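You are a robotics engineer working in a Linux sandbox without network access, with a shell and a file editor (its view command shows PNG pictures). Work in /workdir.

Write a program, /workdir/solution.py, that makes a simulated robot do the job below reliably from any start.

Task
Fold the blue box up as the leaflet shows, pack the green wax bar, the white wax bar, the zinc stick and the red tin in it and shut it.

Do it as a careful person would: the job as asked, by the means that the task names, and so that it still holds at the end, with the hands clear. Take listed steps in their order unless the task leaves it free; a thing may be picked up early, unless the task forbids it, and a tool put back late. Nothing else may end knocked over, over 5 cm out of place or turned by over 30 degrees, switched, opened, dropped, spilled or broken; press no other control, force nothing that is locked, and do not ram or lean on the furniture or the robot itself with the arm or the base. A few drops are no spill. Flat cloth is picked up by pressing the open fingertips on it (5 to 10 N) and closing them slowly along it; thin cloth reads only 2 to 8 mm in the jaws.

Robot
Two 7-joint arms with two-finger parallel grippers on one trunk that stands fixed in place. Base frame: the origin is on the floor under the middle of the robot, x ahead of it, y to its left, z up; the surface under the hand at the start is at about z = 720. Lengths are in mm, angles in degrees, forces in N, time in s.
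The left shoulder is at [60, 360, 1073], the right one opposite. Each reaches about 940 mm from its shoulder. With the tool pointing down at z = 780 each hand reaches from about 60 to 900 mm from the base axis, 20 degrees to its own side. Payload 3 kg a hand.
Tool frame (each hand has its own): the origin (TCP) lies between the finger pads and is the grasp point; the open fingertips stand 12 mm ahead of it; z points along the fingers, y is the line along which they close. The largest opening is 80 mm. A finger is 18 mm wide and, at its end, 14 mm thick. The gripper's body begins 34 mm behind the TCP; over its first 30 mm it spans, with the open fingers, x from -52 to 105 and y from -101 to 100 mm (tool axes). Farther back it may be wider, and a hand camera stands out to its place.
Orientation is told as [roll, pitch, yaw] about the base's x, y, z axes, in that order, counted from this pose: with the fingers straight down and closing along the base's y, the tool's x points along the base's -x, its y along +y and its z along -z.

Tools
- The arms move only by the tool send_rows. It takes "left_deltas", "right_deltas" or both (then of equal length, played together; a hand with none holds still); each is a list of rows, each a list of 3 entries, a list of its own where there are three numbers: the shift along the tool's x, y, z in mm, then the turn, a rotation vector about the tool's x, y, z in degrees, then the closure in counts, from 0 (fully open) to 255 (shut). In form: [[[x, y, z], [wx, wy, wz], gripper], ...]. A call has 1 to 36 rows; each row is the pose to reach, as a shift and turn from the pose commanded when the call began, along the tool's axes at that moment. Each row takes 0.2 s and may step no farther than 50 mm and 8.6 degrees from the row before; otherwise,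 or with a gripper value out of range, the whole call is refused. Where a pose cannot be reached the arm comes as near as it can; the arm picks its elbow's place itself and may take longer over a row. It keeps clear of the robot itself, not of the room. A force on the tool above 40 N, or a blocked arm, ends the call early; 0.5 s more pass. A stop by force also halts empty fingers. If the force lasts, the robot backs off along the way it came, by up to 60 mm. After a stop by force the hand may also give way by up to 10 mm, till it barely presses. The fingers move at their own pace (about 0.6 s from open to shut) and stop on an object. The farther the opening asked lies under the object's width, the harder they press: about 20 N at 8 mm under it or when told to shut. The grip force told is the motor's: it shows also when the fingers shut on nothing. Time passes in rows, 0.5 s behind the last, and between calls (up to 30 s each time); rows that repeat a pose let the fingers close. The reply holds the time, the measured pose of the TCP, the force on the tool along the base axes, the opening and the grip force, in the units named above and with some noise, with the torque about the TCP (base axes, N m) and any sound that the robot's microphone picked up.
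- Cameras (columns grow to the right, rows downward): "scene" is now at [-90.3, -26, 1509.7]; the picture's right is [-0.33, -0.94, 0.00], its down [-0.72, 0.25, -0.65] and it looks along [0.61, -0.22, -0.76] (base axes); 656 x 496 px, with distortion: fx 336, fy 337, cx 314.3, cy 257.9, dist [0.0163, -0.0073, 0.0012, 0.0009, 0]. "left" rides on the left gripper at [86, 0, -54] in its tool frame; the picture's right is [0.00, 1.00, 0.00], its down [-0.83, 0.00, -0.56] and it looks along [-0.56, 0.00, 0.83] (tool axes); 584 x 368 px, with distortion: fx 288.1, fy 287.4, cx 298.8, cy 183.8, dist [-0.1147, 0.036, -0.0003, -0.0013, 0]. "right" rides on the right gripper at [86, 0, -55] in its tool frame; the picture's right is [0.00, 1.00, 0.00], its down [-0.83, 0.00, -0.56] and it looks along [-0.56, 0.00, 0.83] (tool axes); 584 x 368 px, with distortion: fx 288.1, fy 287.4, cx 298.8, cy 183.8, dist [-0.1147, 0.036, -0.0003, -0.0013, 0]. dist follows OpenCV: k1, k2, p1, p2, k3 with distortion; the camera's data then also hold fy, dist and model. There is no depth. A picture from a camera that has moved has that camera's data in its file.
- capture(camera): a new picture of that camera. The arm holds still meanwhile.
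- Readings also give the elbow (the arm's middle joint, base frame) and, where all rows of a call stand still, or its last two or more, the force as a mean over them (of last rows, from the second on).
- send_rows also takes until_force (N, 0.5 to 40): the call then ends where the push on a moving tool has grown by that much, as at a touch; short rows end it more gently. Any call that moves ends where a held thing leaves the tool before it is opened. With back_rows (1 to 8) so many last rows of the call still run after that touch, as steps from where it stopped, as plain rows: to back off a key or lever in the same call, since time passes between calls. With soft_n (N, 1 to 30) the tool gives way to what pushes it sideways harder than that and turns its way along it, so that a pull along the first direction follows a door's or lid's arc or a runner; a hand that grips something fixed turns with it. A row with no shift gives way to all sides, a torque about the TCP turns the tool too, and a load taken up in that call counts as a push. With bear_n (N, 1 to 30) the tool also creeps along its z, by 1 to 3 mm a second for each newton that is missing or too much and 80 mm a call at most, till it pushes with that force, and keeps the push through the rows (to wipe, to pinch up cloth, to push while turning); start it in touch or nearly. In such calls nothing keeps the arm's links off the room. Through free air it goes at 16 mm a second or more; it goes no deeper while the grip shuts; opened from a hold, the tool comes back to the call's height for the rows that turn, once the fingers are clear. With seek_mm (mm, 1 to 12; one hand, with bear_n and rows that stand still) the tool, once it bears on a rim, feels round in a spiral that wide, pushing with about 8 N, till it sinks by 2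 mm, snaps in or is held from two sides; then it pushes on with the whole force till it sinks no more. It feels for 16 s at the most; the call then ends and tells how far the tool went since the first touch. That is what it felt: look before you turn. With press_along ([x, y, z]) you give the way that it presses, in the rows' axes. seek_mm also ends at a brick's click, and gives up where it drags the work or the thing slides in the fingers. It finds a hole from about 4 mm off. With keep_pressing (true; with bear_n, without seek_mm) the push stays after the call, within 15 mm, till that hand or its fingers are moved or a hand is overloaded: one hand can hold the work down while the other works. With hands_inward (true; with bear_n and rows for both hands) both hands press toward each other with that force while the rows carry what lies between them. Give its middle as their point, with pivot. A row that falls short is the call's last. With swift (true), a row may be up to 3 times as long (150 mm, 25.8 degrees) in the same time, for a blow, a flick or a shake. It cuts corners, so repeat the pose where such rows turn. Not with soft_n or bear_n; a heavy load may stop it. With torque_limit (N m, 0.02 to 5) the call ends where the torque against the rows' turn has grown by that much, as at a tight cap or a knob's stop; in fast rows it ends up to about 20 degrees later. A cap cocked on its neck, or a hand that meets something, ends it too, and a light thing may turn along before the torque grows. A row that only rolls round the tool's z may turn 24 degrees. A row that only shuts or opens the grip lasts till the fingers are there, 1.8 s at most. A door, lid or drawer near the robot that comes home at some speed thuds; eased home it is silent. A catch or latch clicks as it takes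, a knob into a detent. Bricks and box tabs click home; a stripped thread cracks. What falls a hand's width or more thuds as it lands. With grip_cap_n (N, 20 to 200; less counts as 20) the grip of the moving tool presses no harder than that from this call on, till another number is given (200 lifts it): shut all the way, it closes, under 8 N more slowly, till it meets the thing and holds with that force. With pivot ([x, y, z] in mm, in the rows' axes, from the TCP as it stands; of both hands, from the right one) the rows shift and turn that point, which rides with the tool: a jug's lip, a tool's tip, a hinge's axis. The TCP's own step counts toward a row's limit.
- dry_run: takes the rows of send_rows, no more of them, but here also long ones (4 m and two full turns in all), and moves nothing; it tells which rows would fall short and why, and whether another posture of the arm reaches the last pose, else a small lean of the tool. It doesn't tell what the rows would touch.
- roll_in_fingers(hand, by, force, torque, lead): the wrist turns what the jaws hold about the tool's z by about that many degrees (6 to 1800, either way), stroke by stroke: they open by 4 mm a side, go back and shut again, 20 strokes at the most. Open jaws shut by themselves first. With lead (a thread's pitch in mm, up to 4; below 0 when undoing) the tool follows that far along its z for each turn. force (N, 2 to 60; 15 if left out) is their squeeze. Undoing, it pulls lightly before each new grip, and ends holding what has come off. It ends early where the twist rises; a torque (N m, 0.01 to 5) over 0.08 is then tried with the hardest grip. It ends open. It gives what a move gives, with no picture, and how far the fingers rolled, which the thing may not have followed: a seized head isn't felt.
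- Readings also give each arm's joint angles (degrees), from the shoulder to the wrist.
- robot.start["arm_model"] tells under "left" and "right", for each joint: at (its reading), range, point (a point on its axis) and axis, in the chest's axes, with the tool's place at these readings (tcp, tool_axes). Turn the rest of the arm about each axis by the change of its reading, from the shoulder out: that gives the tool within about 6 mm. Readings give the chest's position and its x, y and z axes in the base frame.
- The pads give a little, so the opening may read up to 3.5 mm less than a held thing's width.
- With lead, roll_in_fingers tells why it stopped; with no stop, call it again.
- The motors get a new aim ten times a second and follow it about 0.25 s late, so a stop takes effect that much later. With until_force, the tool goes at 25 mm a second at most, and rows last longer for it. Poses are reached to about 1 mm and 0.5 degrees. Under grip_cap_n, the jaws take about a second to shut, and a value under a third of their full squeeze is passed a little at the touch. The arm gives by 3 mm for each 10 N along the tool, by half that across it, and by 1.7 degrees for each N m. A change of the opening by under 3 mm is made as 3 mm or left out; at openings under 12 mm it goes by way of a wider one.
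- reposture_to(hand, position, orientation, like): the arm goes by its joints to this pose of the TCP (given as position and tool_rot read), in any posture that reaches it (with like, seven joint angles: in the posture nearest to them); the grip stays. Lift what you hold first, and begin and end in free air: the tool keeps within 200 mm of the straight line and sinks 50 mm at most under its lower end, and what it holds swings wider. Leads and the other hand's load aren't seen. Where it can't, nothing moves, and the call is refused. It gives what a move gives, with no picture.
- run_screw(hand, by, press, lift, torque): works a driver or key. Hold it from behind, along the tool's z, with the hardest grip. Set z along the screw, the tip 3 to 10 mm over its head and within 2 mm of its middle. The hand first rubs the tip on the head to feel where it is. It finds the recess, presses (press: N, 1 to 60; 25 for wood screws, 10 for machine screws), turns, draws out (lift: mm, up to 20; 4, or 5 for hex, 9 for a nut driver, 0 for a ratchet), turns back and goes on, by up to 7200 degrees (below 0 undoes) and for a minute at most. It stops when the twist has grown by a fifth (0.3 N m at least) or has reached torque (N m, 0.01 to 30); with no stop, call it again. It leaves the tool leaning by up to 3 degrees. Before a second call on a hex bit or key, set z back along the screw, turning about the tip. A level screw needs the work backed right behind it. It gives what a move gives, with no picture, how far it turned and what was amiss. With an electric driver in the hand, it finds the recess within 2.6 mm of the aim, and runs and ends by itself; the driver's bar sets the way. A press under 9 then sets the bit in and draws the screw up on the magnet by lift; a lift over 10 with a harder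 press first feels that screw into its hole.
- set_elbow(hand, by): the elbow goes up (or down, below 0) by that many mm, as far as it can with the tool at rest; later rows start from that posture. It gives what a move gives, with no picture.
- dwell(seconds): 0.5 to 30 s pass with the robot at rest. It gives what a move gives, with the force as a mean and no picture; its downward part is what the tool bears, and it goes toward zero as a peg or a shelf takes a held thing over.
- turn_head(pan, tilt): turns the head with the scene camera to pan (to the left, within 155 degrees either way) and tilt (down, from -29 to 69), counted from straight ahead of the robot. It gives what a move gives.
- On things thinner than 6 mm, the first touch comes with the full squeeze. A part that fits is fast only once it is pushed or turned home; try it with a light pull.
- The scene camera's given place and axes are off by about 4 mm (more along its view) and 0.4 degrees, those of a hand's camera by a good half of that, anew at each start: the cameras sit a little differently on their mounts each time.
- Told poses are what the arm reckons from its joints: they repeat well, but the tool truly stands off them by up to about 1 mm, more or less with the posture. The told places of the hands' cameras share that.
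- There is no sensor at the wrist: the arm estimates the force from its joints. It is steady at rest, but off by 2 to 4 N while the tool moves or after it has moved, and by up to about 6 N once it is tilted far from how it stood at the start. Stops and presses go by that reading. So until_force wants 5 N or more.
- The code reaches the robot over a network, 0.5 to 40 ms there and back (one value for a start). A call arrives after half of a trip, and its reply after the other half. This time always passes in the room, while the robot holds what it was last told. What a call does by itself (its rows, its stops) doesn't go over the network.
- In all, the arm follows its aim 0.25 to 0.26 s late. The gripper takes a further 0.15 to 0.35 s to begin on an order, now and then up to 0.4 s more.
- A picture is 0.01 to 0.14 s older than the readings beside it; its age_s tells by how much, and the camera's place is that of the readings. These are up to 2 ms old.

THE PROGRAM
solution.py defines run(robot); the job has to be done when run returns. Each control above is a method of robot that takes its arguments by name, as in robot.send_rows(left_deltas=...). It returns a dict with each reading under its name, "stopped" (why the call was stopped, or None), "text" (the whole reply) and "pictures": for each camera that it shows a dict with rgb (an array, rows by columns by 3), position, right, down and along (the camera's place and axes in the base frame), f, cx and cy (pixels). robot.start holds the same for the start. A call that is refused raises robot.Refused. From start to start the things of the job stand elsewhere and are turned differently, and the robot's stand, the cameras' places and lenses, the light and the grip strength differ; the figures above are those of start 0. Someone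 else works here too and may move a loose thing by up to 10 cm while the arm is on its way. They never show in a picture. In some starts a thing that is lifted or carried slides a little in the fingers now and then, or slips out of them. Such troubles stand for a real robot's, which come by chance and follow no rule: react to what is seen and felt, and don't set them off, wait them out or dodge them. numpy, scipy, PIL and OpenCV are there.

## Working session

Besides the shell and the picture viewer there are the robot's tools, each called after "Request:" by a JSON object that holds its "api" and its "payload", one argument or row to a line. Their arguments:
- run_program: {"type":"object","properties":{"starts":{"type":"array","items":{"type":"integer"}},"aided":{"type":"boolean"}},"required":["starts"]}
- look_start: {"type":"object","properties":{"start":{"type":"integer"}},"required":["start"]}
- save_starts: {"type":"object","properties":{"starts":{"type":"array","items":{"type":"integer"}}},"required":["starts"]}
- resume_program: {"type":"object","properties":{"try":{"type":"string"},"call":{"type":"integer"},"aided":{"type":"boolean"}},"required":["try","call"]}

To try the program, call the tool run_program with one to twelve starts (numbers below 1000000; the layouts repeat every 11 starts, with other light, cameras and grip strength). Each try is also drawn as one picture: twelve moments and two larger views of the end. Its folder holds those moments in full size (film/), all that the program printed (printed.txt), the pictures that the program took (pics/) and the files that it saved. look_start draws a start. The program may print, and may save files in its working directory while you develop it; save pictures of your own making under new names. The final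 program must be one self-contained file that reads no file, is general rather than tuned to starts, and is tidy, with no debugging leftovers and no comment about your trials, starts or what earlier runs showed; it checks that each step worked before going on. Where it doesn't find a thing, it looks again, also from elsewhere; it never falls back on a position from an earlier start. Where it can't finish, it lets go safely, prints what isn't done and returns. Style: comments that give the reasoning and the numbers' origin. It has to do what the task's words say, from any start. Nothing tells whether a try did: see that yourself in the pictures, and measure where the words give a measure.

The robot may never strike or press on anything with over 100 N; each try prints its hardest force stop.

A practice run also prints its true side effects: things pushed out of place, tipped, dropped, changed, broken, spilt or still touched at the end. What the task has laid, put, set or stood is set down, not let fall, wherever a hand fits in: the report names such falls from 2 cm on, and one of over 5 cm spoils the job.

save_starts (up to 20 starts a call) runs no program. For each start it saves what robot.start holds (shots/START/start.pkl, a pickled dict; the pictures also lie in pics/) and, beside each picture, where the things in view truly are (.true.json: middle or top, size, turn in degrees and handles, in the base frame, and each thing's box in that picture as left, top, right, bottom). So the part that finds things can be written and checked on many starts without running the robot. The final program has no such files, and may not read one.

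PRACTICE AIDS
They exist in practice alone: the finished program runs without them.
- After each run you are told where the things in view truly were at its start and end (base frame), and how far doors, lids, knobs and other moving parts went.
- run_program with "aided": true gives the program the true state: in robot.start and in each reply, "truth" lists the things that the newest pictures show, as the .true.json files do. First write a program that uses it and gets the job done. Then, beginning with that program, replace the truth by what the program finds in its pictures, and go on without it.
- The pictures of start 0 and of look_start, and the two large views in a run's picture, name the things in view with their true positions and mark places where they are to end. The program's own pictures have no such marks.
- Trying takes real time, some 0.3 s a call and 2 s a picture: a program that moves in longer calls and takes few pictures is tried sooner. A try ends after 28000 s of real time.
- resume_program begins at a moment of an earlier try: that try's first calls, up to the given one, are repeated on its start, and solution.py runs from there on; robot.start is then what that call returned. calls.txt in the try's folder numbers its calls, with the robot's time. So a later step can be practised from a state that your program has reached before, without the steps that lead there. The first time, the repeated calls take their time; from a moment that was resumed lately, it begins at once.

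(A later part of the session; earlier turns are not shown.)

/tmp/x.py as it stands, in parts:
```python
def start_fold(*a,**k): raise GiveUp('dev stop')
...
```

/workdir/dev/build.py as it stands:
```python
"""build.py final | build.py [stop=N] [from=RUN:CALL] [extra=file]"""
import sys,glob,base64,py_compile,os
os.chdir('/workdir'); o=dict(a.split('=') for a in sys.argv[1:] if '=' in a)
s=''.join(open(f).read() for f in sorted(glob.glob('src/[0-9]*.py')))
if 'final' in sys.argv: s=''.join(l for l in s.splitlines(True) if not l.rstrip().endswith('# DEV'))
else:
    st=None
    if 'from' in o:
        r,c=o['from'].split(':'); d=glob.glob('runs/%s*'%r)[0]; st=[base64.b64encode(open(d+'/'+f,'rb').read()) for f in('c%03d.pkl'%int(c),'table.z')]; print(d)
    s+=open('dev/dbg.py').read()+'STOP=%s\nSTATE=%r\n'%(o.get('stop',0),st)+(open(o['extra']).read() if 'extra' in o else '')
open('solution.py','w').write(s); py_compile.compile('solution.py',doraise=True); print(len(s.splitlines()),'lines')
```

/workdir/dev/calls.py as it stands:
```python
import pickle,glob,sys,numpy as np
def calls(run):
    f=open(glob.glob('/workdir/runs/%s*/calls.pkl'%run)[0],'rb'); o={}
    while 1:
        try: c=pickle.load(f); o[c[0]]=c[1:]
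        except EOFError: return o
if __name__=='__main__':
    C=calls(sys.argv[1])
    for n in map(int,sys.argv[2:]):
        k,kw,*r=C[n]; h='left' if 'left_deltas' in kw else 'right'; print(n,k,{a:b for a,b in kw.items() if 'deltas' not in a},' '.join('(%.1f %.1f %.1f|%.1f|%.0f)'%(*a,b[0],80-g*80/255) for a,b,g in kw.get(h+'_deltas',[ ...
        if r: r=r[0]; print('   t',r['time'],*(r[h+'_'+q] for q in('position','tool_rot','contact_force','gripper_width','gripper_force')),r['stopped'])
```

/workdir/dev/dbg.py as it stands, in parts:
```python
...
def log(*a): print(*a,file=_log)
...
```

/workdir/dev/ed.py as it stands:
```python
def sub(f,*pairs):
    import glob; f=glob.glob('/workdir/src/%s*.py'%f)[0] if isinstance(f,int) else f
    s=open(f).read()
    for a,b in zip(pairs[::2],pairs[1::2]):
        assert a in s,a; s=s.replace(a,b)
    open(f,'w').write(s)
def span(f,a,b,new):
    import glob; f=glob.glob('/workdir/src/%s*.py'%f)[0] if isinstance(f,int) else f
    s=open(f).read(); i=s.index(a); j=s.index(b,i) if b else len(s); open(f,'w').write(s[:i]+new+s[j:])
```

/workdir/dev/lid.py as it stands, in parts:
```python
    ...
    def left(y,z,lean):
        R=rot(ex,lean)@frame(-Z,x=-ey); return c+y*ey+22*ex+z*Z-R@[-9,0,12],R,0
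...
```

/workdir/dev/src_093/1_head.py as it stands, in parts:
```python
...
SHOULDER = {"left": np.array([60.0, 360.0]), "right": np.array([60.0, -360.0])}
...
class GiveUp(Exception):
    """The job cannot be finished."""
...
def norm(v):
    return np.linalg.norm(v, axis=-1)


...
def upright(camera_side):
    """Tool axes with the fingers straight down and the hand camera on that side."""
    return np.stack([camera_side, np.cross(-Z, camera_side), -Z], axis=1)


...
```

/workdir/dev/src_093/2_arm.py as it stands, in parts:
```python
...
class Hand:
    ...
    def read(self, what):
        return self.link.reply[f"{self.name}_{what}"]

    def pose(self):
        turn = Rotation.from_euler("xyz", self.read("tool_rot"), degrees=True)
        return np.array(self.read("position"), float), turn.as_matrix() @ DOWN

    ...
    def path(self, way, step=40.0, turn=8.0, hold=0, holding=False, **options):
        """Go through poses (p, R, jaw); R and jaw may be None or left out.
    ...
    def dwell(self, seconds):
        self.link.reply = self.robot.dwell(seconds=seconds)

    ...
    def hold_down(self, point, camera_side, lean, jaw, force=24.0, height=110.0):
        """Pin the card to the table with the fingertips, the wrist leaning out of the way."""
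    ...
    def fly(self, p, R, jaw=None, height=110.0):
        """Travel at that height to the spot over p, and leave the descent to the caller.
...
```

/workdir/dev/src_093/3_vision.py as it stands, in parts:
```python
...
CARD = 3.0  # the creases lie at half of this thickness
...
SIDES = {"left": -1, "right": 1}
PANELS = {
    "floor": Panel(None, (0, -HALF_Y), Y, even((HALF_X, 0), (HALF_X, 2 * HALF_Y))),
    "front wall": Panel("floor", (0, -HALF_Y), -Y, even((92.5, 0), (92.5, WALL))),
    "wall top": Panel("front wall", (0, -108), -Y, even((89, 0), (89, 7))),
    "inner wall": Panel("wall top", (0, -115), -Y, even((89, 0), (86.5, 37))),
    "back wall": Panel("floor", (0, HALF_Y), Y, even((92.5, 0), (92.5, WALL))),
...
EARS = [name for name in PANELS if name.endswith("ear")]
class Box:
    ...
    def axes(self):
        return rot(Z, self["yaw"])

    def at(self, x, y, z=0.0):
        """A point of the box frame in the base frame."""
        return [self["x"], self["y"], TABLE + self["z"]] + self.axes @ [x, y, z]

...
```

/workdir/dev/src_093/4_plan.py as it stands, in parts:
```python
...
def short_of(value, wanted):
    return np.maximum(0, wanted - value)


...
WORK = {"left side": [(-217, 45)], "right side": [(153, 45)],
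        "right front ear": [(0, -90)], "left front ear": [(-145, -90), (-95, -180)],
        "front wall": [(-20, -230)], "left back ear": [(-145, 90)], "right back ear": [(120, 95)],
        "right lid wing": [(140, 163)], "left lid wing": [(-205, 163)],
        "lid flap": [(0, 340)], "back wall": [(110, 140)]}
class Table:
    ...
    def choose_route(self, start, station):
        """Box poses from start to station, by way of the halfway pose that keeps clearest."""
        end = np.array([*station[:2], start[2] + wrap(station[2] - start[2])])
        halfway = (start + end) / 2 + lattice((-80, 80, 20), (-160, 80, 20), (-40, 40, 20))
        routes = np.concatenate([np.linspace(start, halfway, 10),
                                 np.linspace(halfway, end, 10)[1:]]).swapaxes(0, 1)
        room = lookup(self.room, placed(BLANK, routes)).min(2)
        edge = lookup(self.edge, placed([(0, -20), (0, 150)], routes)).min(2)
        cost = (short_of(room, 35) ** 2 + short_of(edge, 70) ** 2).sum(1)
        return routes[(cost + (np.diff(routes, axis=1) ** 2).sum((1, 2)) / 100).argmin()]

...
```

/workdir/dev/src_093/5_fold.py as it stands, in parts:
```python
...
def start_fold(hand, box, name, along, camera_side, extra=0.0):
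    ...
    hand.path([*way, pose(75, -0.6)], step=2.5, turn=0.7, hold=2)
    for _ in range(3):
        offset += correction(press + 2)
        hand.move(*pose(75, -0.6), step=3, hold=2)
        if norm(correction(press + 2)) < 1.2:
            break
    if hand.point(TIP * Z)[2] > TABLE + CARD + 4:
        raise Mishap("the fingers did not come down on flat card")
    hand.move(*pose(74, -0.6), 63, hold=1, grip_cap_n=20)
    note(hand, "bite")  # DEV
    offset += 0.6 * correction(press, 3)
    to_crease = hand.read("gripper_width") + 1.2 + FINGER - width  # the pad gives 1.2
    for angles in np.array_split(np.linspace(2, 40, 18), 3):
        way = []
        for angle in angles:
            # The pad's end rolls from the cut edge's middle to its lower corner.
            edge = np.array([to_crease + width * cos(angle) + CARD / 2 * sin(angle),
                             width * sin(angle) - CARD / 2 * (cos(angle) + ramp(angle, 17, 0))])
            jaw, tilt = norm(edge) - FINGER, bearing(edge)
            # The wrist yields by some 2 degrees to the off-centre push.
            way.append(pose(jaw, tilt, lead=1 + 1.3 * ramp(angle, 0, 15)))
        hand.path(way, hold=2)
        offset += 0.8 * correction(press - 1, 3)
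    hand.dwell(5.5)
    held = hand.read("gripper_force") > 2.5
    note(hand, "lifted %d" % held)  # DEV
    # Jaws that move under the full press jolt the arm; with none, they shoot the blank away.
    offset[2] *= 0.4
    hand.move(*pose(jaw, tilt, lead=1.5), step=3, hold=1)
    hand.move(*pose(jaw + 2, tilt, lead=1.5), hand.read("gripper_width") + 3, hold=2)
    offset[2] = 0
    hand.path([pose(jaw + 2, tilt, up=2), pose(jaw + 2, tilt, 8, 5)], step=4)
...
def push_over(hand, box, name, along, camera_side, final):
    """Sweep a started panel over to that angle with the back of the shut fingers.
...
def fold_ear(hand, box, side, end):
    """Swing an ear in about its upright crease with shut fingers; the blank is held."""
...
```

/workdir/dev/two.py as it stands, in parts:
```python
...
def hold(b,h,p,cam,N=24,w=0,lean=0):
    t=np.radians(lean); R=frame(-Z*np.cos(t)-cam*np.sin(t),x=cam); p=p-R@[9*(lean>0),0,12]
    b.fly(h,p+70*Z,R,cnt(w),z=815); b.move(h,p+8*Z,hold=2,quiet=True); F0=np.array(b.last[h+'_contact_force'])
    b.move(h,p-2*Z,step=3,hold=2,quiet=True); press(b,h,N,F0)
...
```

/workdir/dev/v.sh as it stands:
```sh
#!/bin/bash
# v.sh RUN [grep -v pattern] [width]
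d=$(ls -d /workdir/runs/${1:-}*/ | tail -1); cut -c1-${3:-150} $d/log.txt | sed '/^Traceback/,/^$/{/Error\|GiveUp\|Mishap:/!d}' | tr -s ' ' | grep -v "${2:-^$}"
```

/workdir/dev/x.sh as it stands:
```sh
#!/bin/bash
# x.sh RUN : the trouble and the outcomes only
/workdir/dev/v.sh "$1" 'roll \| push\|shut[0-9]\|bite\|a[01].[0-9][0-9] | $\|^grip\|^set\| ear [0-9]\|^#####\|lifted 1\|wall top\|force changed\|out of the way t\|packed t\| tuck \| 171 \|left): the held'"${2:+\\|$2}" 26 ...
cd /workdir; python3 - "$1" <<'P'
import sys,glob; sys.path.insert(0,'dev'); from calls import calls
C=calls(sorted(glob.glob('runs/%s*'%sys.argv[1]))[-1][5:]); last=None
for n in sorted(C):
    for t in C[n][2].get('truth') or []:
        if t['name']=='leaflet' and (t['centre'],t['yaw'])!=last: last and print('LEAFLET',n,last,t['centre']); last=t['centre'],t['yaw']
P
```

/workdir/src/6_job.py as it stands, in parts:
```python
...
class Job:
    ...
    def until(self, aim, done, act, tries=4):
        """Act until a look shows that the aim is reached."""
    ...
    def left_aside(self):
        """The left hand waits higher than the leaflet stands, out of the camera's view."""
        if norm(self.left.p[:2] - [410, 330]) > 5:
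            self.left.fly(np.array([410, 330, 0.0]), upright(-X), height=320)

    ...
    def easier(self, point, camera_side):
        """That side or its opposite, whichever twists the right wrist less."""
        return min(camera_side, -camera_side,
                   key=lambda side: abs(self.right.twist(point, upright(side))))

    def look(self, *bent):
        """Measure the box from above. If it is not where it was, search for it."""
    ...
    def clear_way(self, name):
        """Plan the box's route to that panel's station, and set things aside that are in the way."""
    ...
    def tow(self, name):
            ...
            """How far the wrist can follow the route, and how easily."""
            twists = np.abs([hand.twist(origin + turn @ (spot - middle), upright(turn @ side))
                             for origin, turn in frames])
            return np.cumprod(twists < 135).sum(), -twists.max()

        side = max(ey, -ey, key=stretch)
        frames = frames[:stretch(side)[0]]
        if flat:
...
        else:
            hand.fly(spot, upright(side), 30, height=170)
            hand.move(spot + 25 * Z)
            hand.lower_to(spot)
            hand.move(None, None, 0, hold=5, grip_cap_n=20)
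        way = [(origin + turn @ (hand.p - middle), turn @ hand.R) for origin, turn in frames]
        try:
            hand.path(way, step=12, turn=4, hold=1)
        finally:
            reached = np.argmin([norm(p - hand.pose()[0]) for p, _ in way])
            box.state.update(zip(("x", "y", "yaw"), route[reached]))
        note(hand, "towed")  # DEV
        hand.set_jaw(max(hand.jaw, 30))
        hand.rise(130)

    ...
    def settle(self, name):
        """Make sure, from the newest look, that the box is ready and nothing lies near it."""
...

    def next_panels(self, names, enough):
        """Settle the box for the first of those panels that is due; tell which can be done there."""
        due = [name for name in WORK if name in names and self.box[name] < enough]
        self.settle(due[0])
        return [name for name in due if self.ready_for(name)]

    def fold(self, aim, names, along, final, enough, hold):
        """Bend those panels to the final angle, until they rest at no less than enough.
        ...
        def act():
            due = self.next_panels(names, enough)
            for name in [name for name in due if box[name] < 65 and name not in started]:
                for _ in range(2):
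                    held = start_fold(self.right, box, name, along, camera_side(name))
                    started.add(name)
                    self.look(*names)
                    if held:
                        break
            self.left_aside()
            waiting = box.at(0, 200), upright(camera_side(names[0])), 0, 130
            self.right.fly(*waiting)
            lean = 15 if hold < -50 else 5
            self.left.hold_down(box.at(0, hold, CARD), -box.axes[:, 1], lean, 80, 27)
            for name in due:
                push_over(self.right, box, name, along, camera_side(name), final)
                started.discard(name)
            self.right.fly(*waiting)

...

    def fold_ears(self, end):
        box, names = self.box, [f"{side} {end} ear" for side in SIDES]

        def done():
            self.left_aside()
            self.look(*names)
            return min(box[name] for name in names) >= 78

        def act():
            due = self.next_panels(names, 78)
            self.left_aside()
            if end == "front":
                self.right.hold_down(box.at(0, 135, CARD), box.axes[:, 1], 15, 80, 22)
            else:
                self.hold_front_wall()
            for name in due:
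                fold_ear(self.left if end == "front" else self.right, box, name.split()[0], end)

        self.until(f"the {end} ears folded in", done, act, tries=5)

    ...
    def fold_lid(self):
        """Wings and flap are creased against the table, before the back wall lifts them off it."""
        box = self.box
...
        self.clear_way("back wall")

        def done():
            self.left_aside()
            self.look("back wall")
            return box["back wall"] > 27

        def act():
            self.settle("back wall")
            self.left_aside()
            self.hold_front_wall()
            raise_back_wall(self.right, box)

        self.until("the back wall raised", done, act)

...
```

```bash
cd /workdir && cat dev/geo.py | head -20; python3 dev/frc.py 096 right 352 368 | cut -c1-120; python3 dev/frc.py 096 right 373 388 | cut -c1-120;  python3 - <<'E'
import sys; sys.path.insert(0,'dev'); from calls import calls
C=calls('096')
for n in list(range(356,364))+list(range(376,386))+list(range(454,462))+list(range(473,481)):
    T={t['name'].replace('blue box ',''):t for t in C[n][2].get('truth') or []}
    print(n,{k:v.get('angle',v.get('at')) if False else [x for kk,x in v.items() if kk in('value','turned_to','joint')] for k,v in T.items() if 'wing' in k or k=='lid'},C[n][2].get('right_gripper_width'),C[n][2].get('right_gripper_force'))
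print(T['lid'])
E
```

```text
import sys; sys.path.insert(0,'/workdir/dev')
from calls import calls
exec(open('/workdir/src/1_head.py').read())
np.set_printoptions(precision=0,suppress=True)
C=calls(sys.argv[1]); h=sys.argv[2]; names=sys.argv[3].split(',')
for n in map(int,sys.argv[4:]):
    k,kw,r=C[n]; T={t['name'].replace('blue box ',''):t for t in r.get('truth') or []}; b=T['blue box']; c=np.array([*b['centre'][:2],720]); A=rot(Z,b['yaw'])
    if h+'_position' not in r: continue
    R=Rotation.from_euler('xyz',r[h+'_tool_rot'],degrees=True).as_matrix()@DOWN; p=np.array(r[h+'_position']); w=r[h+'_gripper_width']
    print(n,k[:4],*[(p+R@[0,s*(w/2+14),12]-c)@A for s in(1,-1)],*['%s%s %.0f'%(m,(T[m]['centre']-c)@A,T[m].get('now',0)) for m in names if m in T])
[ 35.   2.  21. 132. -28.  54. -62.]
352 [  91.9 -276.8  256.7] rot [0.0, 22.1] F [ 0.5 -0.  -0.9] 74.9 0.0 box [0. 0.] row [0. 0. 0.]
353 [ 87.3 164.9 109.7] rot [-3.1, 0.1] F [-0.6 -0.6 -0.7] 74.9 0.0 box [0. 0.] row []
354 [ 87.5 164.4  20.2] rot [-3.1, 0.1] F [-0.2 -0.5 -1.6] 74.9 0.1 box [0. 0.] row [ 0.   4.7 89.7]
355 [ 76.9 164.7  13.8] rot [-1.5, 0.0] F [ 5. -2. 13.] 74.9 0.1 box [-1.2 -0.7] row [-0.  -8.8 12.2]
356 [ 76.9 164.7  13.7] rot [-1.6, 0.1] F [ 3.2 -2.4 28.4] 74.9 0.1 box [-1.2 -0.7] row [-0.5  1.6  5.6]
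357 [ 76.9 164.7  13.7] rot [-1.6, 0.1] F [ 0.2 -0.7 24.8] 74.9 0.1 box [-1.2 -0.7] row [-0.6  1.  -0.9]
358 [ 78.5 164.7  13.7] rot [-1.7, 0.1] F [ 5.7 -0.3 25.8] 71.0 18.5 box [-1.2 -0.7] row [ 0.  -0.5  0. ]
359 [ 77.  164.7  17.1] rot [3.4, 0.0] F [ 6.8 -0.7 25.3] 70.7 18.3 box [-1.2 -0.7] row [ 0.  -1.5 -3.3]
360 [ 74.7 164.5  20.5] rot [9.0, 0.2] F [ 4.9  0.9 25.3] 69.1 16.0 box [-1.2 -0.7] row [-0.1 -0.8 -4. ]
361 [ 71.9 164.6  23.9] rot [13.6, 0.0] F [ 3.3 -1.4 22.6] 66.9 8.9 box [-1.2 -0.7] row [ 0.3 -1.6 -4.5]
362 [ 72.  164.6  23.9] rot [13.6, 0.0] F [ 3.3 -1.4 22.4] 66.9 7.7 box [-1.2 -0.7] row []
363 [ 71.8 164.4  25. ] rot [13.7, 0.0] F [-3.2 -0.2  8.8] 64.3 0.3 box [-1.2 -0.7] row [-0.2  1.5 -5.2]
364 [ 73.2 164.2  25.2] rot [13.8, 0.1] F [-2.   0.9  9.4] 67.2 0.1 box [-1.2 -0.7] row [0. 1. 0.]
365 [ 83.1 163.5  29. ] rot [13.2, 0.0] F [-1.2 -1.6 -1.4] 67.2 0.0 box [-0.2 -1. ] row [-0.  10.  -6.4]
366 [ 84.4 163.5  99.3] rot [13.2, 0.0] F [-1.  -0.6 -1. ] 67.2 0.0 box [-0.2 -1. ] row [ -0.   16.1 -68.7]
367 [ 83.9 163.6 109.6] rot [13.2, 0.0] F [-1.4 -1.2 -0.3] 67.2 0.1 box [-0.2 -1. ] row [-0.   2.3 -9.7]
368 [ 83.8 163.6 109.7] rot [13.2, 0.0] F [-1.5 -1.2 -0.2] 80.0 0.1 box [-0.2 -1. ] row [0. 0. 0.]
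[-19.  45.  19. 108. -26.  34. -88.]
373 [-87.5 164.5  20.4] rot [2.9, -0.1] F [-0.3 -0.6 -0.4] 74.9 0.0 box [0. 0.] row [ 0.  -4.7 89.7]
374 [-78.7 164.5  14. ] rot [1.3, -0.1] F [ 3.1 -1.6 11.6] 75.5 1.3 box [ 1.  -0.3] row [ 0.   8.8 12.2]
375 [-78.9 164.4  13.6] rot [1.6, 0.0] F [ 4.3 -2.7 23.6] 75.8 2.0 box [ 1.  -0.3] row [-0.3  0.9  6.7]
376 [-78.6 164.5  13.6] rot [1.6, 0.0] F [ 0.8 -0.2 24.4] 75.2 0.8 box [ 1.  -0.3] row [-0.6  1.4  1.7]
377 [-78.6 164.5  13.6] rot [1.6, 0.0] F [ 1.8 -0.6 28.6] 75.2 0.3 box [ 1.  -0.3] row [0.1 0.3 1.3]
378 [-78.4 164.4  13.6] rot [1.6, 0.0] F [ 2.4 -0.6 28.7] 73.9 19.1 box [ 1.  -0.3] row [-0.   0.5  0. ]
379 [-77.  164.4  17.4] rot [-3.7, 0.3] F [-0.5 -0.8 28.4] 73.3 19.9 box [ 1.  -0.3] row [ 0.   1.6 -3.7]
380 [-74.3 164.3  21.5] rot [-9.8, 0.4] F [-2.4  0.3 26.6] 71.0 18.8 box [ 1.  -0.3] row [-0.1  2.3 -4.8]
381 [-70.8 164.   23.6] rot [-14.5, 0.1] F [-3.8  0.6 21.8] 62.1 0.0 box [ 5.8 -1.6] row [ 0.2  2.3 -4.7]
382 [-70.7 164.   23.6] rot [-14.5, 0.1] F [-3.6  0.6 21.7] 62.1 0.0 box [ 5.8 -1.6] row []
383 [-69.9 164.   24.8] rot [-14.2, 0.3] F [-3.6  0.5 10.8] 62.4 0.0 box [ 6.8 -1.8] row [ 0.3 -2.1 -7.1]
384 [-70.8 164.   25. ] rot [-14.1, -0.1] F [-3.4 -0.7 10.8] 64.6 0.0 box [ 7.7 -2.1] row [-0. -1.  0.]
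385 [-76.4 163.4  29.1] rot [-12.8, -0.2] F [-0.  -0.5 -0.3] 65.6 0.0 box [ 9.7 -2.6] row [ -0.  -10.4  -8.3]
386 [-76.3 163.5 100.4] rot [-12.8, -0.2] F [ 0.7 -0.5 -0.8] 65.6 0.1 box [ 9.7 -2.6] row [  0.  -15.6 -68.9]
387 [-76.  163.8 109.5] rot [-12.8, -0.2] F [ 0.6 -0.5 -1.6] 65.6 0.0 box [ 9.7 -2.6] row [ 0.  -2.2 -9.8]
388 [-76.  163.8 109.6] rot [-12.8, -0.2] F [ 0.8 -0.5 -1.4] 79.4 0.1 box [ 9.7 -2.6] row [0. 0. 0.]
356 {'right lid wing': [], 'lid': [], 'left lid wing': []} 74.9 0.1
357 {'right lid wing': [], 'lid': [], 'left lid wing': []} 74.9 0.1
358 {'right lid wing': [], 'lid': [], 'left lid wing': []} 71.0 18.5
359 {'right lid wing': [], 'lid': [], 'left lid wing': []} 70.7 18.3
360 {'right lid wing': [], 'lid': [], 'left lid wing': []} 69.1 16.0
361 {'right lid wing': [], 'lid': [], 'left lid wing': []} 66.9 8.9
362 {'right lid wing': [], 'lid': [], 'left lid wing': []} 66.9 7.7
363 {'right lid wing': [], 'lid': [], 'left lid wing': []} 64.3 0.3
376 {'left lid wing': [], 'lid': [], 'right lid wing': []} 75.2 0.8
377 {'left lid wing': [], 'lid': [], 'right lid wing': []} 75.2 0.3
378 {'left lid wing': [], 'lid': [], 'right lid wing': []} 73.9 19.1
379 {'left lid wing': [], 'lid': [], 'right lid wing': []} 73.3 19.9
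380 {'left lid wing': [], 'lid': [], 'right lid wing': []} 71.0 18.8
381 {'left lid wing': [], 'lid': [], 'right lid wing': []} 62.1 0.0
382 {'left lid wing': [], 'lid': [], 'right lid wing': []} 62.1 0.0
383 {'left lid wing': [], 'lid': [], 'right lid wing': []} 62.4 0.0
384 {'left lid wing': [], 'lid': [], 'right lid wing': []} 64.6 0.0
385 {'left lid wing': [], 'lid': [], 'right lid wing': []} 65.6 0.0
454 {'left lid wing': [], 'lid': [], 'right lid wing': []} 75.5 2.1
455 {'left lid wing': [], 'lid': [], 'right lid wing': []} 70.1 17.5
456 {'left lid wing': [], 'lid': [], 'right lid wing': []} 68.2 14.1
457 {'left lid wing': [], 'lid': [], 'right lid wing': []} 65.6 5.5
458 {'left lid wing': [], 'lid': [], 'right lid wing': []} 63.0 0.1
459 {'left lid wing': [], 'lid': [], 'right lid wing': []} 63.0 0.2
460 {'left lid wing': [], 'lid': [], 'right lid wing': []} 63.7 0.1
461 {'left lid wing': [], 'lid': [], 'right lid wing': []} 66.2 0.0
473 {'left lid wing': [], 'lid': [], 'right lid wing': []} 75.5 1.8
474 {'left lid wing': [], 'lid': [], 'right lid wing': []} 67.2 14.4
475 {'left lid wing': [], 'lid': [], 'right lid wing': []} 63.7 2.8
476 {'left lid wing': [], 'lid': [], 'right lid wing': []} 67.8 16.2
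477 {'left lid wing': [], 'lid': [], 'right lid wing': []} 64.6 5.5
478 {'left lid wing': [], 'lid': [], 'right lid wing': []} 64.3 5.9
479 {'left lid wing': [], 'lid': [], 'right lid wing': []} 63.7 3.3
480 {'left lid wing': [], 'lid': [], 'right lid wing': []} 65.9 0.2
{'name': 'blue box lid', 'centre': [549.0, -394.0, 721.0], 'moves': 'turns', 'axis': [-0.98, -0.2, 0.0], 'pivot': [536.0, -331.0, 721.0], 'now': 0.0, 'shut_open': [90.0, 0.0]}
```

```bash
cd /workdir && cat > dev/bite.py <<'E'
import sys,glob,re; sys.path.insert(0,'/workdir/dev'); from calls import calls
import numpy as np
for pat in sys.argv[1:]:
  for d in sorted(glob.glob('/workdir/runs/%s*'%pat)):
    try: L=open(d+'/log.txt').read(); C=calls(d.split('/')[-1])
    except Exception: continue
    for m in re.finditer(r'bite (\d+) (\w) (\S+) (\S+)',L):
        n=int(m.group(1)); h={'r':'right','l':'left'}[m.group(2)]; x,y=int(m.group(3)),int(m.group(4))
        nm=('I ' if y<0 else 'fl') if abs(x)<30 else 'SW'[y>100]+'lr'[x>0]
        full={'I ':'inner wall','fl':'lid flap','Sl':'left side','Sr':'right side','Wl':'left lid wing','Wr':'right lid wing'}[nm]
        s=''
        for k in range(n-1,n+4):
            if k not in C or h+'_position' not in C[k][2]: continue
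            r=C[k][2]; a=[t['now'] for t in r.get('truth') or [] if t['name']=='blue box '+full]
            s+=' | %.1f %2.0f z%2.0f'%(r[h+'_gripper_width'],r[h+'_gripper_force'],r[h+'_contact_force'][2])+(' a%2.0f'%a[0] if a and k>n+1 else '')
        print(d.split('/')[-1][:3],nm,s)
E
python3 dev/bite.py 08[0-9] 09
```

```text
080 Sl  | 75.6  2 z28 | 74.4 19 z28 | 73.7 17 z26 | 71.8 19 z25 a27 | 67.9 14 z24 a42
080 Sr  | 74.9  0 z27 | 73.4 19 z27 | 72.7 19 z25 | 71.0 19 z25 a26 | 68.2 14 z26 a40
080 I   | 75.4  0 z27 | 71.5 17 z28 | 70.8 18 z27 | 69.1 18 z27 a13 | 66.5 11 z26 a24
080 Wl  | 74.9  2 z26 | 74.4 17 z26 | 73.7 18 z26 | 72.0 17 z26 a28 | 68.4 15 z26 a43
080 Wr  | 76.8  6 z29 | 73.0 17 z29 | 68.2 17 z25 | 67.2 13 z27 a23 | 65.5  6 z24 a34
080 fl  | 74.9  1 z29 | 74.2 18 z29 | 73.4 18 z26 | 72.0 18 z25 a26 | 67.9 17 z25 a41
081 Sl  | 76.0  2 z28 | 72.2 19 z26 | 71.5 16 z26 | 69.8 13 z26 a26 | 66.9  7 z25 a41
081 Sr  | 75.0  0 z29 | 70.4 15 z26 | 69.8 14 z29 | 68.5 10 z28 a25 | 65.9  5 z25 a38
081 I   | 74.5  0 z26 | 72.8 18 z27 | 72.2 17 z24 | 70.0 17 z25 a13 | 67.5 11 z24 a20
081 Wl  | 75.6  2 z29 | 74.2 20 z27 | 73.4 20 z30 | 71.9 19 z29 a27 | 69.0 12 z28 a41
081 Wr  | 74.9  0 z28 | 70.8 15 z30 | 70.2 15 z25 | 69.0 11 z29 a24 | 67.1  7 z25 a36
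081 fl  | 75.3  2 z29 | 72.8 20 z29 | 72.2 18 z28 | 70.8 15 z25 a26 | 68.3 10 z27 a40
085 Sl  | 75.8  2 z29 | 73.5 19 z28 | 72.9 16 z28 | 71.0 17 z26 a28 | 67.8 12 z26 a41
085 Sr  | 75.6  1 z28 | 72.9 18 z28 | 72.0 17 z27 | 69.5 24 z34 a27 | 64.9  3 z22 a40
085 I   | 74.8  0 z27 | 72.5 20 z28 | 71.4 16 z26 | 69.7 18 z27 a13 | 66.6 12 z25 a26
086 Wl  | 75.8  2 z27 | 72.2 16 z28 | 71.4 20 z27 | 69.9 16 z27 a27 | 62.2  0 z26 a12
086 Wl  | 75.0  0 z28 | 72.2 18 z30 | 70.6 14 z27 | 67.8 12 z25 a42 | 64.5  3 z24 a55
086 Wr  | 75.0  0 z26 | 73.9 18 z27 | 73.5 16 z28 | 71.8 17 z27 a28 | 69.1 14 z27 a42
087 Wl  | 75.6  2 z26 | 72.2 17 z27 | 71.4 15 z27 | 69.1 14 z27 a28 | 66.8  8 z25 a40
087 Wr  | 74.5  0 z27 | 73.7 18 z28 | 73.3 16 z30 | 71.4 18 z25 a29 | 68.7 13 z27 a43
087 fl  | 75.2  1 z27 | 73.7 16 z28 | 73.1 20 z27 | 71.8 16 z27 a25 | 68.0 12 z25 a38
090 Sr  | 74.9  0 z30 | 73.8 18 z32 | 73.4 18 z26 | 71.6 16 z29 a24 | 64.4  0 z25 a12
090 Sr  | 74.9  1 z24 | 72.4 17 z26 | 70.6 18 z27 | 67.7 17 z27 a40 | 64.1  1 z21 a53
091 Sl  | 74.9  1 z28 | 73.8 18 z26 | 73.1 16 z27 | 71.3 17 z25 a28 | 67.7 15 z30 a42
091 Sr  | 74.9  0 z27 | 74.2 17 z26 | 73.4 16 z22 | 71.6 18 z27 a25 | 61.6  0 z22 a11
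091 Sr  | 75.2  1 z26 | 74.2 16 z25 | 72.4 18 z25 | 69.8 18 z28 a38 | 65.9  8 z24 a52
091 I   | 75.2  0 z26 | 74.5 17 z26 | 74.2 17 z26 | 72.4 16 z27 a14 | 68.4 18 z28 a26
091 Wl  | 75.2  1 z25 | 74.2 17 z27 | 73.4 18 z25 | 71.6 16 z26 a28 | 67.3 15 z25 a43
091 Wr  | 74.9  0 z27 | 70.6 18 z25 | 70.2 18 z28 | 68.8 17 z23 a26 | 66.2 10 z24 a39
093 Sl  | 75.2  2 z26 | 73.8 17 z26 | 73.1 17 z25 | 71.3 16 z24 a28 | 65.9 14 z24 a42
093 Sr  | 74.9  0 z28 | 74.2 18 z28 | 73.4 18 z23 | 72.0 17 z25 a25 | 68.8 16 z26 a40
093 I   | 74.9  0 z26 | 74.2 17 z27 | 73.4 17 z27 | 71.6 18 z27 a13 | 68.0 17 z26 a25
093 Wr  | 74.9  0 z26 | 74.5 16 z29 | 73.8 18 z26 | 72.4 17 z26 a26 | 67.3 14 z22 a41
093 Wl  | 75.2  1 z24 | 73.4 17 z22 | 73.1 18 z25 | 71.3 18 z26 a28 | 65.9 14 z22 a43
093 fl  | 74.9  0 z25 | 73.4 18 z23 | 72.7 17 z27 | 71.3 18 z27 a26 | 67.7 15 z23 a42
096 Sl  | 74.9  2 z26 | 73.3 18 z26 | 72.6 18 z25 | 70.7 18 z28 a28 | 67.5 10 z24 a42
096 Sr  | 74.6  0 z26 | 73.0 19 z27 | 72.3 19 z26 | 70.7 18 z26 a24 | 67.8 14 z27 a39
096 I   | 75.5  1 z26 | 73.0 19 z28 | 72.3 19 z25 | 70.1 18 z25 a13 | 67.2 19 z26 a24
096 Wr  | 74.9  0 z25 | 71.0 18 z26 | 70.7 18 z25 | 69.1 16 z25 a26 | 66.9  9 z23 a39
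096 Wl  | 75.2  0 z29 | 73.9 19 z29 | 73.3 20 z28 | 71.0 19 z27 a29 | 62.1  0 z22 a16
096 Wl  | 74.6  0 z28 | 73.3 18 z27 | 71.0 17 z29 | 62.1  0 z24 a18 | 61.1  0 z22 a18
096 Wl  | 75.5  2 z25 | 70.1 18 z25 | 68.2 14 z25 | 65.6  6 z24 a44 | 63.0  0 z22 a55
096 Wl  | 75.5  2 z28 | 67.2 14 z27 | 63.7  3 z28 | 67.8 16 z28 a36 | 64.6  6 z24 a50
096 fl  | 75.2  1 z28 | 73.9 18 z28 | 73.3 20 z28 | 71.7 18 z26 a26 | 68.2 16 z25 a40
```

```bash
cd /workdir && cat > /tmp/e.py <<'E'
exec(open('dev/ed.py').read())
sub(5,'pose(74, -0.6), 63,','pose(74, -0.6), 64.5,')
sub(6,'''                    if held:
''','''                    if held or box[name] > 20:
''')
E
python3 /tmp/e.py; python3 dev/build.py
```

```text
1678 lines
```

Request:
{"api": "run_program", "payload": {
  "starts": [5],
  "aided": true
}}

```text
start 5: the program ran to its end; ended at 1580 s after 817 calls; force stops 3, the hardest at 40 N; side effects: none; picture: runs/097_start5/film.png
truly, at the start (base frame, mm): blue box middle [623.0, -259.0, 721.0], turned -90.0 degrees; green wax bar middle [567.0, 66.0, 732.0], turned 90.0 degrees; blue box inside top [624.0, -259.0, 723.0], turned -90.0 degrees; white wax bar middle [502.0, -65.0, 732.0], turned 173.0 degrees; zinc stick middle [599.0, -562.0, 733.0], turned -116.0 degrees; red tin middle [683.0, -492.0, 731.0], turned -135.0 degrees; leaflet middle [710.0, 154.0, 853.0], turned -79.0 degrees; blue box left side middle [623.0, -148.0, 721.0], turned to 0.0 degrees (shut 90.0, open 0.0); blue box right front ear middle [533.0, -370.0, 721.0], turned to 0.0 degrees (shut 90.0, open 0.0); blue box inner wall middle [489.0, -259.0, 721.0], turned to 0.0 degrees (shut 90.0, open 0.0); blue box left front ear middle [533.0, -148.0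, 721.0], turned to 0.0 degrees (shut 90.0, open 0.0); blue box left back ear middle [711.0, -148.0, 721.0], turned to 0.0 degrees (shut 90.0, open 0.0); blue box wall top middle [511.0, -259.0, 721.0], turned to -0.0 degrees (shut 90.0, open 0.0); blue box front wall middle [534.0, -259.0, 721.0], turned to -0.0 degrees (shut 90.0, open 0.0); blue box left lid wing middle [797.0, -158.0, 721.0], turned to 0.0 degrees (shut 90.0, open 0.0); blue box right side middle [623.0, -370.0, 721.0], turned to 0.0 degrees (shut 90.0, open 0.0)
truly, at the end (base frame, mm): blue box middle [546.0, -230.0, 721.0], turned -165.0 degrees; green wax bar middle [598.0, -207.0, 735.0], turned 105.0 degrees; blue box inside top [547.0, -231.0, 723.0], turned -165.0 degrees; white wax bar middle [490.0, -234.0, 735.0], turned 104.0 degrees; blue box lid middle [548.0, -237.0, 760.0], turned to 93.4 degrees (shut 90.0, open 0.0); blue box left back ear middle [630.0, -276.0, 741.0], turned to 89.3 degrees (shut 90.0, open 0.0); blue box back wall middle [564.0, -298.0, 741.0], turned to 86.8 degrees (shut 90.0, open 0.0); blue box left lid wing middle [630.0, -213.0, 746.0], turned to 94.4 degrees (shut 90.0, open 0.0); blue box left side middle [635.0, -207.0, 741.0], turned to 90.0 degrees (shut 90.0, open 0.0); blue box wall top middle [529.0, -166.0, 761.0], turned to 87.8 degrees (shut 90.0, open 0.0); blue box lid flap middle [532.0, -174.0, 745.0], turned to 85.8 degrees (shut 90.0, open 0.0); blue box right back ear middle [495.0, -311.0, 741.0], turned to 89.2 degrees (shut 90.0, open 0.0); blue box inner wall middle [530.0, -169.0, 742.0], turned to 91.2 degrees (shut 90.0, open 0.0); blue box left front ear middle [595.0, -149.0, 741.0], turned to 89.5 degrees (shut 90.0, open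 0.0); blue box right lid wing middle [463.0, -256.0, 746.0], turned to 89.7 degrees (shut 90.0, open 0.0); blue box front wall middle [529.0, -163.0, 741.0], turned to 89.2 degrees (shut 90.0, open 0.0)
truly, parts that move: blue box left side turns from 90 (shut) to 0 (open) degrees: 0 at the start, 0 to 153.7 on the way, 90 at the end; blue box right front ear turns from 90 (shut) to 0 (open) degrees: 0 at the start, -23.9 to 149.5 on the way, 89.5 at the end; blue box inner wall turns from 90 (shut) to 0 (open) degrees: 0 at the start, -0.3 to 110.2 on the way, 91.2 at the end; blue box left front ear turns from 90 (shut) to 0 (open) degrees: 0 at the start, -48.8 to 150.8 on the way, 89.5 at the end; blue box left back ear turns from 90 (shut) to 0 (open) degrees: 0 at the start, -49.4 to 157.5 on the way, 89.3 at the end; blue box wall top turns from 90 (shut) to 0 (open) degrees: -0 at the start, -0 to 98.7 on the way, 87.8 at the end; blue box front wall turns from 90 (shut) to 0 (open) degrees: -0 at the start, -0.1 to 91.6 on the way, 89.2 at the end; blue box left lid wing turns from 90 (shut) to 0 (open) degrees: 0 at the start, 0 to 159.5 on the way, 94.4 at the end
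The box is folded, packed and shut.
```

```bash
cd /workdir && dev/x.sh 097 | head -90; python3 dev/bite.py 097
```

```text
station [[555.0, -220.0, 191.0]] bias [-3. 0.9 -3.8] head error [-1. 4.2 0. ]
zinc 42 0.37 (303 -23) ERR [2.6 0.3 0.3]
look 76 a0.94 BEr-3 | [623 -259 -90]
== the sides upright t141
== tow t141
 towed 83 r -4 -62 17 F 1 7 15 w76 [581 -222 -152]
== tow t173
 ! 97 row 16 (right): the force passed its limit at 40 N
look 102 a0.96 | [561 -314 -126]
== tow t192
 towed 110 r -4 -64 17 F 1 5 9 w76 [566 -252 -179]
== tow t221
 ! 125 row 4 (right): the force passed its limit at 40 N
look 130 a0.92 | [566 -258 180]
== tow t239
 ! 136 row 4 (right): the force passed its limit at 40 N
look 141 a0.94 | [566 -264 -180]
== tow t256
 towed 148 r 1 -61 18 F -2 7 16 w76 [567 -233 -169]
 lifted 0 165 r -82 45 26 F -1 -1 24 w65 Sl13
look 173 a0.93 Sl9 | [561 -234 -169]
 lifted 0 184 r -84 45 26 F -5 -2 23 w65 [559 -234 -169] Sl46
look 192 a0.92 Sl28 | [554 -234 -169] Sl24
look 211 a0.86 Sl18 Sr21 | Sr20
 over -0.3 231 r -77 45 27 F -5 -1 11 w0 Sl154 FEl-49 BEl-49
 over 0.1 242 r 78 44 29 F 7 -0 8 w0 Sr146 FEr-24 BEr-24
look 252 a0.99 Sl92 Sr87 FEl-24 FEr-11 BEl-24 BEr-11 | Sr87 FEr-10 BEl-23 BEr-10
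== the front ears folded in t487
look 291 a0.99 FEl89 FEr86 | Sl91 Sr87 FEl89 FEr87
== the front wall t564
look 314 a0.97 I19 | [558 -235 -168]
== the front wall t611
 ! 351 heard: click, click
look 359 a1.00 F87 T85 I96 | 
== the front wall t687
== the back ears folded in t712
look 408 a0.98 BEl96 BEr95 | BEl93 BEr92
== the wings folded t785
look 429 a0.98 Wl-3 Wr11 | [559 -235 -167]
 lifted 0 440 r -74 163 24 F -2 1 26 w64 Wl9
look 448 a0.98 Wl4 | [556 -235 -167]
 lifted 0 459 r -74 163 24 F -6 1 25 w66 Wl44
look 467 a0.98 Wl11 | [553 -236 -168]
 over -0.1 484 r 76 163 24 F 1 -1 8 w0 Wr138
 over -0.6 494 r -80 163 23 F 3 -2 -2 w0 
look 504 a0.97 Wr82 | [556 -233 -165]
== the wings folded t984
 lifted 0 515 r -74 163 24 F -6 -0 24 w65 Wl46
look 523 a0.96 | [552 -234 -165] Wl24
 lifted 0 534 r -74 163 24 F -6 2 24 w64 Wl53
look 542 a0.97 Wl17 | [548 -234 -165] Wl28
 over -0.5 560 r 80 164 23 F 4 2 2 w0 Wr155
 over -1.2 571 r -79 164 22 F -3 3 3 w0 Wl160
look 581 a0.97 Wl96 Wr94 | Wl95
look 583 a0.99 fl5 | Wr92
== the flap folded t1141
 lifted 0 595 r -0 221 23 F -2 2 24 w64 fl9
look 603 a0.99 fl12 | [547 -233 -166]
 lifted 0 614 r -0 222 23 F -1 6 24 w66 fl44
look 622 a0.99 fl18 | [544 -229 -166] fl22
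 over -0.1 639 r -0 246 32 F -1 6 2 w0 fl103
look 649 a0.97 fl60 | fl60
== the back wall raised t1303
 raised 682 r 88 68 141 F -1 2 2 w3 Wr90
look 691 a0.96 B37 Wr90 | B38
look 710 a0.96 | [546 -230 -166]
== the lid shut t1521
 180 811 r -22 36 42 F -1 2 3 w80 L93 fl86
look 817 a0.75 B87 L89 Wr96 fl63 | BEr89
LEAFLET 14 ([710.0, 154.0, 853.0], -79.0) [711.0, 154.0, 853.0]
097 Sl  | 75.5  2 z24 | 73.5 18 z24 | 72.8 18 z25 | 70.2 18 z24 a28 | 64.8  0 z22 a13
097 Sl  | 75.5  3 z26 | 69.5 16 z24 | 67.8  9 z27 | 65.8  1 z25 a41 | 64.8  0 z22 a46
097 Sr  | 75.0  0 z26 | 73.0 19 z26 | 72.5 19 z28 | 70.5 19 z26 a28 | 67.8  8 z23 a41
097 I   | 74.8  0 z28 | 71.5 17 z29 | 70.8 18 z30 | 69.2 15 z24 a13 | 67.0  7 z29 a15
097 Wr  | 74.5  0 z24 | 71.5 18 z25 | 71.0 19 z25 | 69.5 17 z24 a26 | 67.5  8 z23 a37
097 Wl  | 75.2  1 z24 | 69.8 17 z21 | 69.0 15 z25 | 67.5  9 z24 a27 | 64.2  0 z23 a 9
097 Wl  | 75.8  3 z24 | 70.0 16 z24 | 68.5 10 z24 | 66.5  2 z24 a38 | 65.8  0 z22 a44
097 Wl  | 75.5  3 z26 | 69.0 15 z23 | 67.2  8 z26 | 65.2  0 z24 a43 | 65.0  0 z23 a46
097 Wl  | 75.5  2 z25 | 68.2 14 z24 | 65.5  3 z23 | 64.5  0 z24 a49 | 64.0  0 z22 a53
097 fl  | 75.0  1 z28 | 71.5 18 z27 | 71.0 18 z24 | 69.5 16 z25 a25 | 64.5  0 z22 a 9
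097 fl  | 75.2  1 z23 | 70.0 16 z22 | 68.8 11 z25 | 67.0  4 z23 a37 | 65.8  0 z21 a44
```

```bash
cd /workdir && cat > /tmp/e.py <<'E'
exec(open('dev/ed.py').read())
sub(5,'pose(74, -0.6), 64.5,','pose(74, -0.6), 63,',
'''    for angles in np.array_split(np.linspace(2, 40, 18), 3):
''','''    # The lift slows down, so that the crease has time to set and pulls less on the edge.
    for angles in np.split(np.r_[2:22:2, 22:40.1:0.75], [6, 15, 25]):
''','hand.dwell(5.5)','hand.dwell(4)')
sub(4,'''        cost = (short_of(room, 35) ** 2 + short_of(edge, 70) ** 2).sum(1)
''','''        # No more is asked on the way than its two ends have.
        cost = sum(short_of(gap, np.linspace(*np.minimum(gap[0, [0, -1]], wanted), 19)) ** 2
                   for gap, wanted in ((room, 35), (edge, 70))).sum(1)
''')
sub(6,'''            hand.hold_down(spot, side, 22 * side @ ey, 76, 11, height=170)
''','''            # Trailing fingertips slide, and leading ones dig in; but the wrist needs room.
            origin, turn = frames[-1]
            forward = (origin + turn @ (spot - middle) - spot) @ ey < 0
            lean = -22 if forward and norm(box.at(0, -145)[:2] - SHOULDER["right"]) > 370 else 22
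            hand.hold_down(spot, side, lean * side @ ey, 76, 11, height=170)
''','hand.path(way, step=12, turn=4, hold=1)','hand.path(way, step=12, turn=4, hold=1, until_force=20)')
span(6,'    def next_panels(','    def fold_ears(','''    def fold(self, name, along, final, enough, hold):
        """Bend a panel to the final angle, until it rests at no less than enough.

        The right hand works that far along its crease; the left one pins the blank at y = hold.
        """
        box, started = self.box, False  # from above, a started panel looks much like a flat one
        ears = [ear for ear in EARS if PANELS[ear].parent == name]

        def camera_side():
            if PANELS[name].out[0]:
                return box.axes[:, 1]  # away from the left hand
            return self.easier(box.at(*PANELS[name].hinge), box.axes[:, 0])

        def done():
            self.left_aside()
            self.look(name, *ears)
            return box[name] >= enough

        def act():
            nonlocal started
            self.settle(name)
            if not started and box[name] < 65:
                started = start_fold(self.right, box, name, along, camera_side()) or box[name] > 7
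                return
            started = False
            self.left_aside()
            waiting = box.at(0, 200), upright(camera_side()), 0, 130
            self.right.fly(*waiting)
            lean = 15 if hold < -50 else 5
            self.left.hold_down(box.at(0, hold, CARD), -box.axes[:, 1], lean, 80, 29)
            push_over(self.right, box, name, along, camera_side(), final)
            self.right.fly(*waiting)

        self.until(f"the {name} folded up", done, act, tries=9)

    def raise_sides(self):
        self.clear_way("left side")
        for side in SIDES:
            self.fold(f"{side} side", 45 * Y, 152, 85, -100)

''')
sub(6,'''            due = self.next_panels(names, 78)
''','''            due = [name for name in WORK if name in names and box[name] < 78]
            self.settle(due[0])
''','''            for name in due:
                fold_ear(''','''            for name in filter(self.ready_for, due):
                fold_ear(''',
'''        self.fold("the wings folded", ["left lid wing", "right lid wing"], 55 * Y, 158, 89, -35)
        self.fold("the flap folded", ["lid flap"], 0 * X, 102, 50, -35)
''','''        self.fold("right lid wing", 52 * Y, 158, 89, 0)
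        self.fold("left lid wing", 55 * Y, 158, 89, -20)  # the right forearm comes nearer here
        self.fold("lid flap", 0 * X, 102, 50, 0)
''')
E
python3 /tmp/e.py; grep -n "look [0-9]* a" runs/09[367]*/log.txt | grep -B1 -A0 "Wl[0-9-]\{1,2\} \|Sl[0-9]\{1,2\} \|fl[0-9]\{1,2\} " | grep -v "^--" | grep "[WS][lr][0-9-]\{1,2\} \|fl[0-9]\{1,2\} " | grep -v "[WS][lr][89][0-9]\|fl[56][0-9]" | cut -c6-100 | head -30; ls runs/097_start5/c1[0-5]*
```

```text
093_start9/log.txt:37:look 130 a0.87 Sl17 | [462 -268 177] Sl20
093_start9/log.txt:116:look 393 a0.96 Wl-3 | 
093_start9/log.txt:120:look 411 a0.95 Wr11 | 
093_start9/log.txt:123:look 430 a0.96 Wl14 | [497 -253 -166] Wl21
093_start9/log.txt:143:look 489 a0.98 fl15 | [494 -248 -167] fl21
093_start9/log.txt:214:look 700 a0.92 B87 L92 fl70 |  BEr90
096_start3/log.txt:34:look 120 a0.92 Sl22 | [535 -225 -166] Sl21
096_start3/log.txt:37:look 139 a0.88 Sr17 |  Sr19
096_start3/log.txt:111:look 370 a0.98 Wr13 | 
096_start3/log.txt:114:look 390 a0.98 Wl11 | [530 -226 -168]
096_start3/log.txt:134:look 467 a0.98 Wl23 | [517 -225 -168] Wl30
096_start3/log.txt:145:look 516 a0.99 fl7 | 
096_start3/log.txt:149:look 535 a0.99 fl15 | [508 -221 -169] fl20
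097_start5/log.txt:50:look 173 a0.93 Sl9 | [561 -234 -169]
097_start5/log.txt:53:look 192 a0.92 Sl28 | [554 -234 -169] Sl24
097_start5/log.txt:56:look 211 a0.86 Sl18 Sr21 |  Sr20
097_start5/log.txt:127:look 429 a0.98 Wl-3 Wr11 | [559 -235 -167]
097_start5/log.txt:130:look 448 a0.98 Wl4 | [556 -235 -167]
097_start5/log.txt:133:look 467 a0.98 Wl11 | [553 -236 -168]
097_start5/log.txt:153:look 542 a0.97 Wl17 | [548 -234 -165] Wl28
097_start5/log.txt:171:look 603 a0.99 fl12 | [547 -233 -166]
097_start5/log.txt:174:look 622 a0.99 fl18 | [544 -229 -166] fl22
runs/097_start5/c102.pkl
runs/097_start5/c116.pkl
runs/097_start5/c118.pkl
runs/097_start5/c130.pkl
runs/097_start5/c141.pkl
runs/097_start5/c154.pkl
```

```bash
cd /workdir && cat > /tmp/e.py <<'E'
exec(open('dev/ed.py').read())
sub(6,'''        box, started = self.box, False  # from above, a started panel looks much like a flat one
''','''        box, starts = self.box, 2
''','''            nonlocal started
            self.settle(name)
            if not started and box[name] < 65:
                started = start_fold(self.right, box, name, along, camera_side()) or box[name] > 7
                return
            started = False
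''','''            nonlocal starts
            self.settle(name)
            if starts and box[name] < 65:
                # From above, a started panel looks much like a flat one, so the grip has to tell.
                held = start_fold(self.right, box, name, along, camera_side())
                starts = 0 if held else starts - 1
                return
            starts = 2
''')
E
python3 /tmp/e.py; cat > /tmp/x.py <<'E'
def _rs(self):
    b=self.box; self.left_aside(); self.look(); self.settle('left side')
    for name,along in (('left side',45*Y),('left lid wing',55*Y),('right lid wing',52*Y),('lid flap',0*X),('right side',45*Y)):
        start_fold(self.right,b,name,along,b.axes[:,1] if PANELS[name].out[0] else self.easier(b.at(0,236),b.axes[:,0])); self.look(name)
    raise GiveUp('dev stop')
Job.raise_sides=_rs
E
python3 dev/build.py from=097:76 extra=/tmp/x.py
```

```text
runs/097_start5
1687 lines
```

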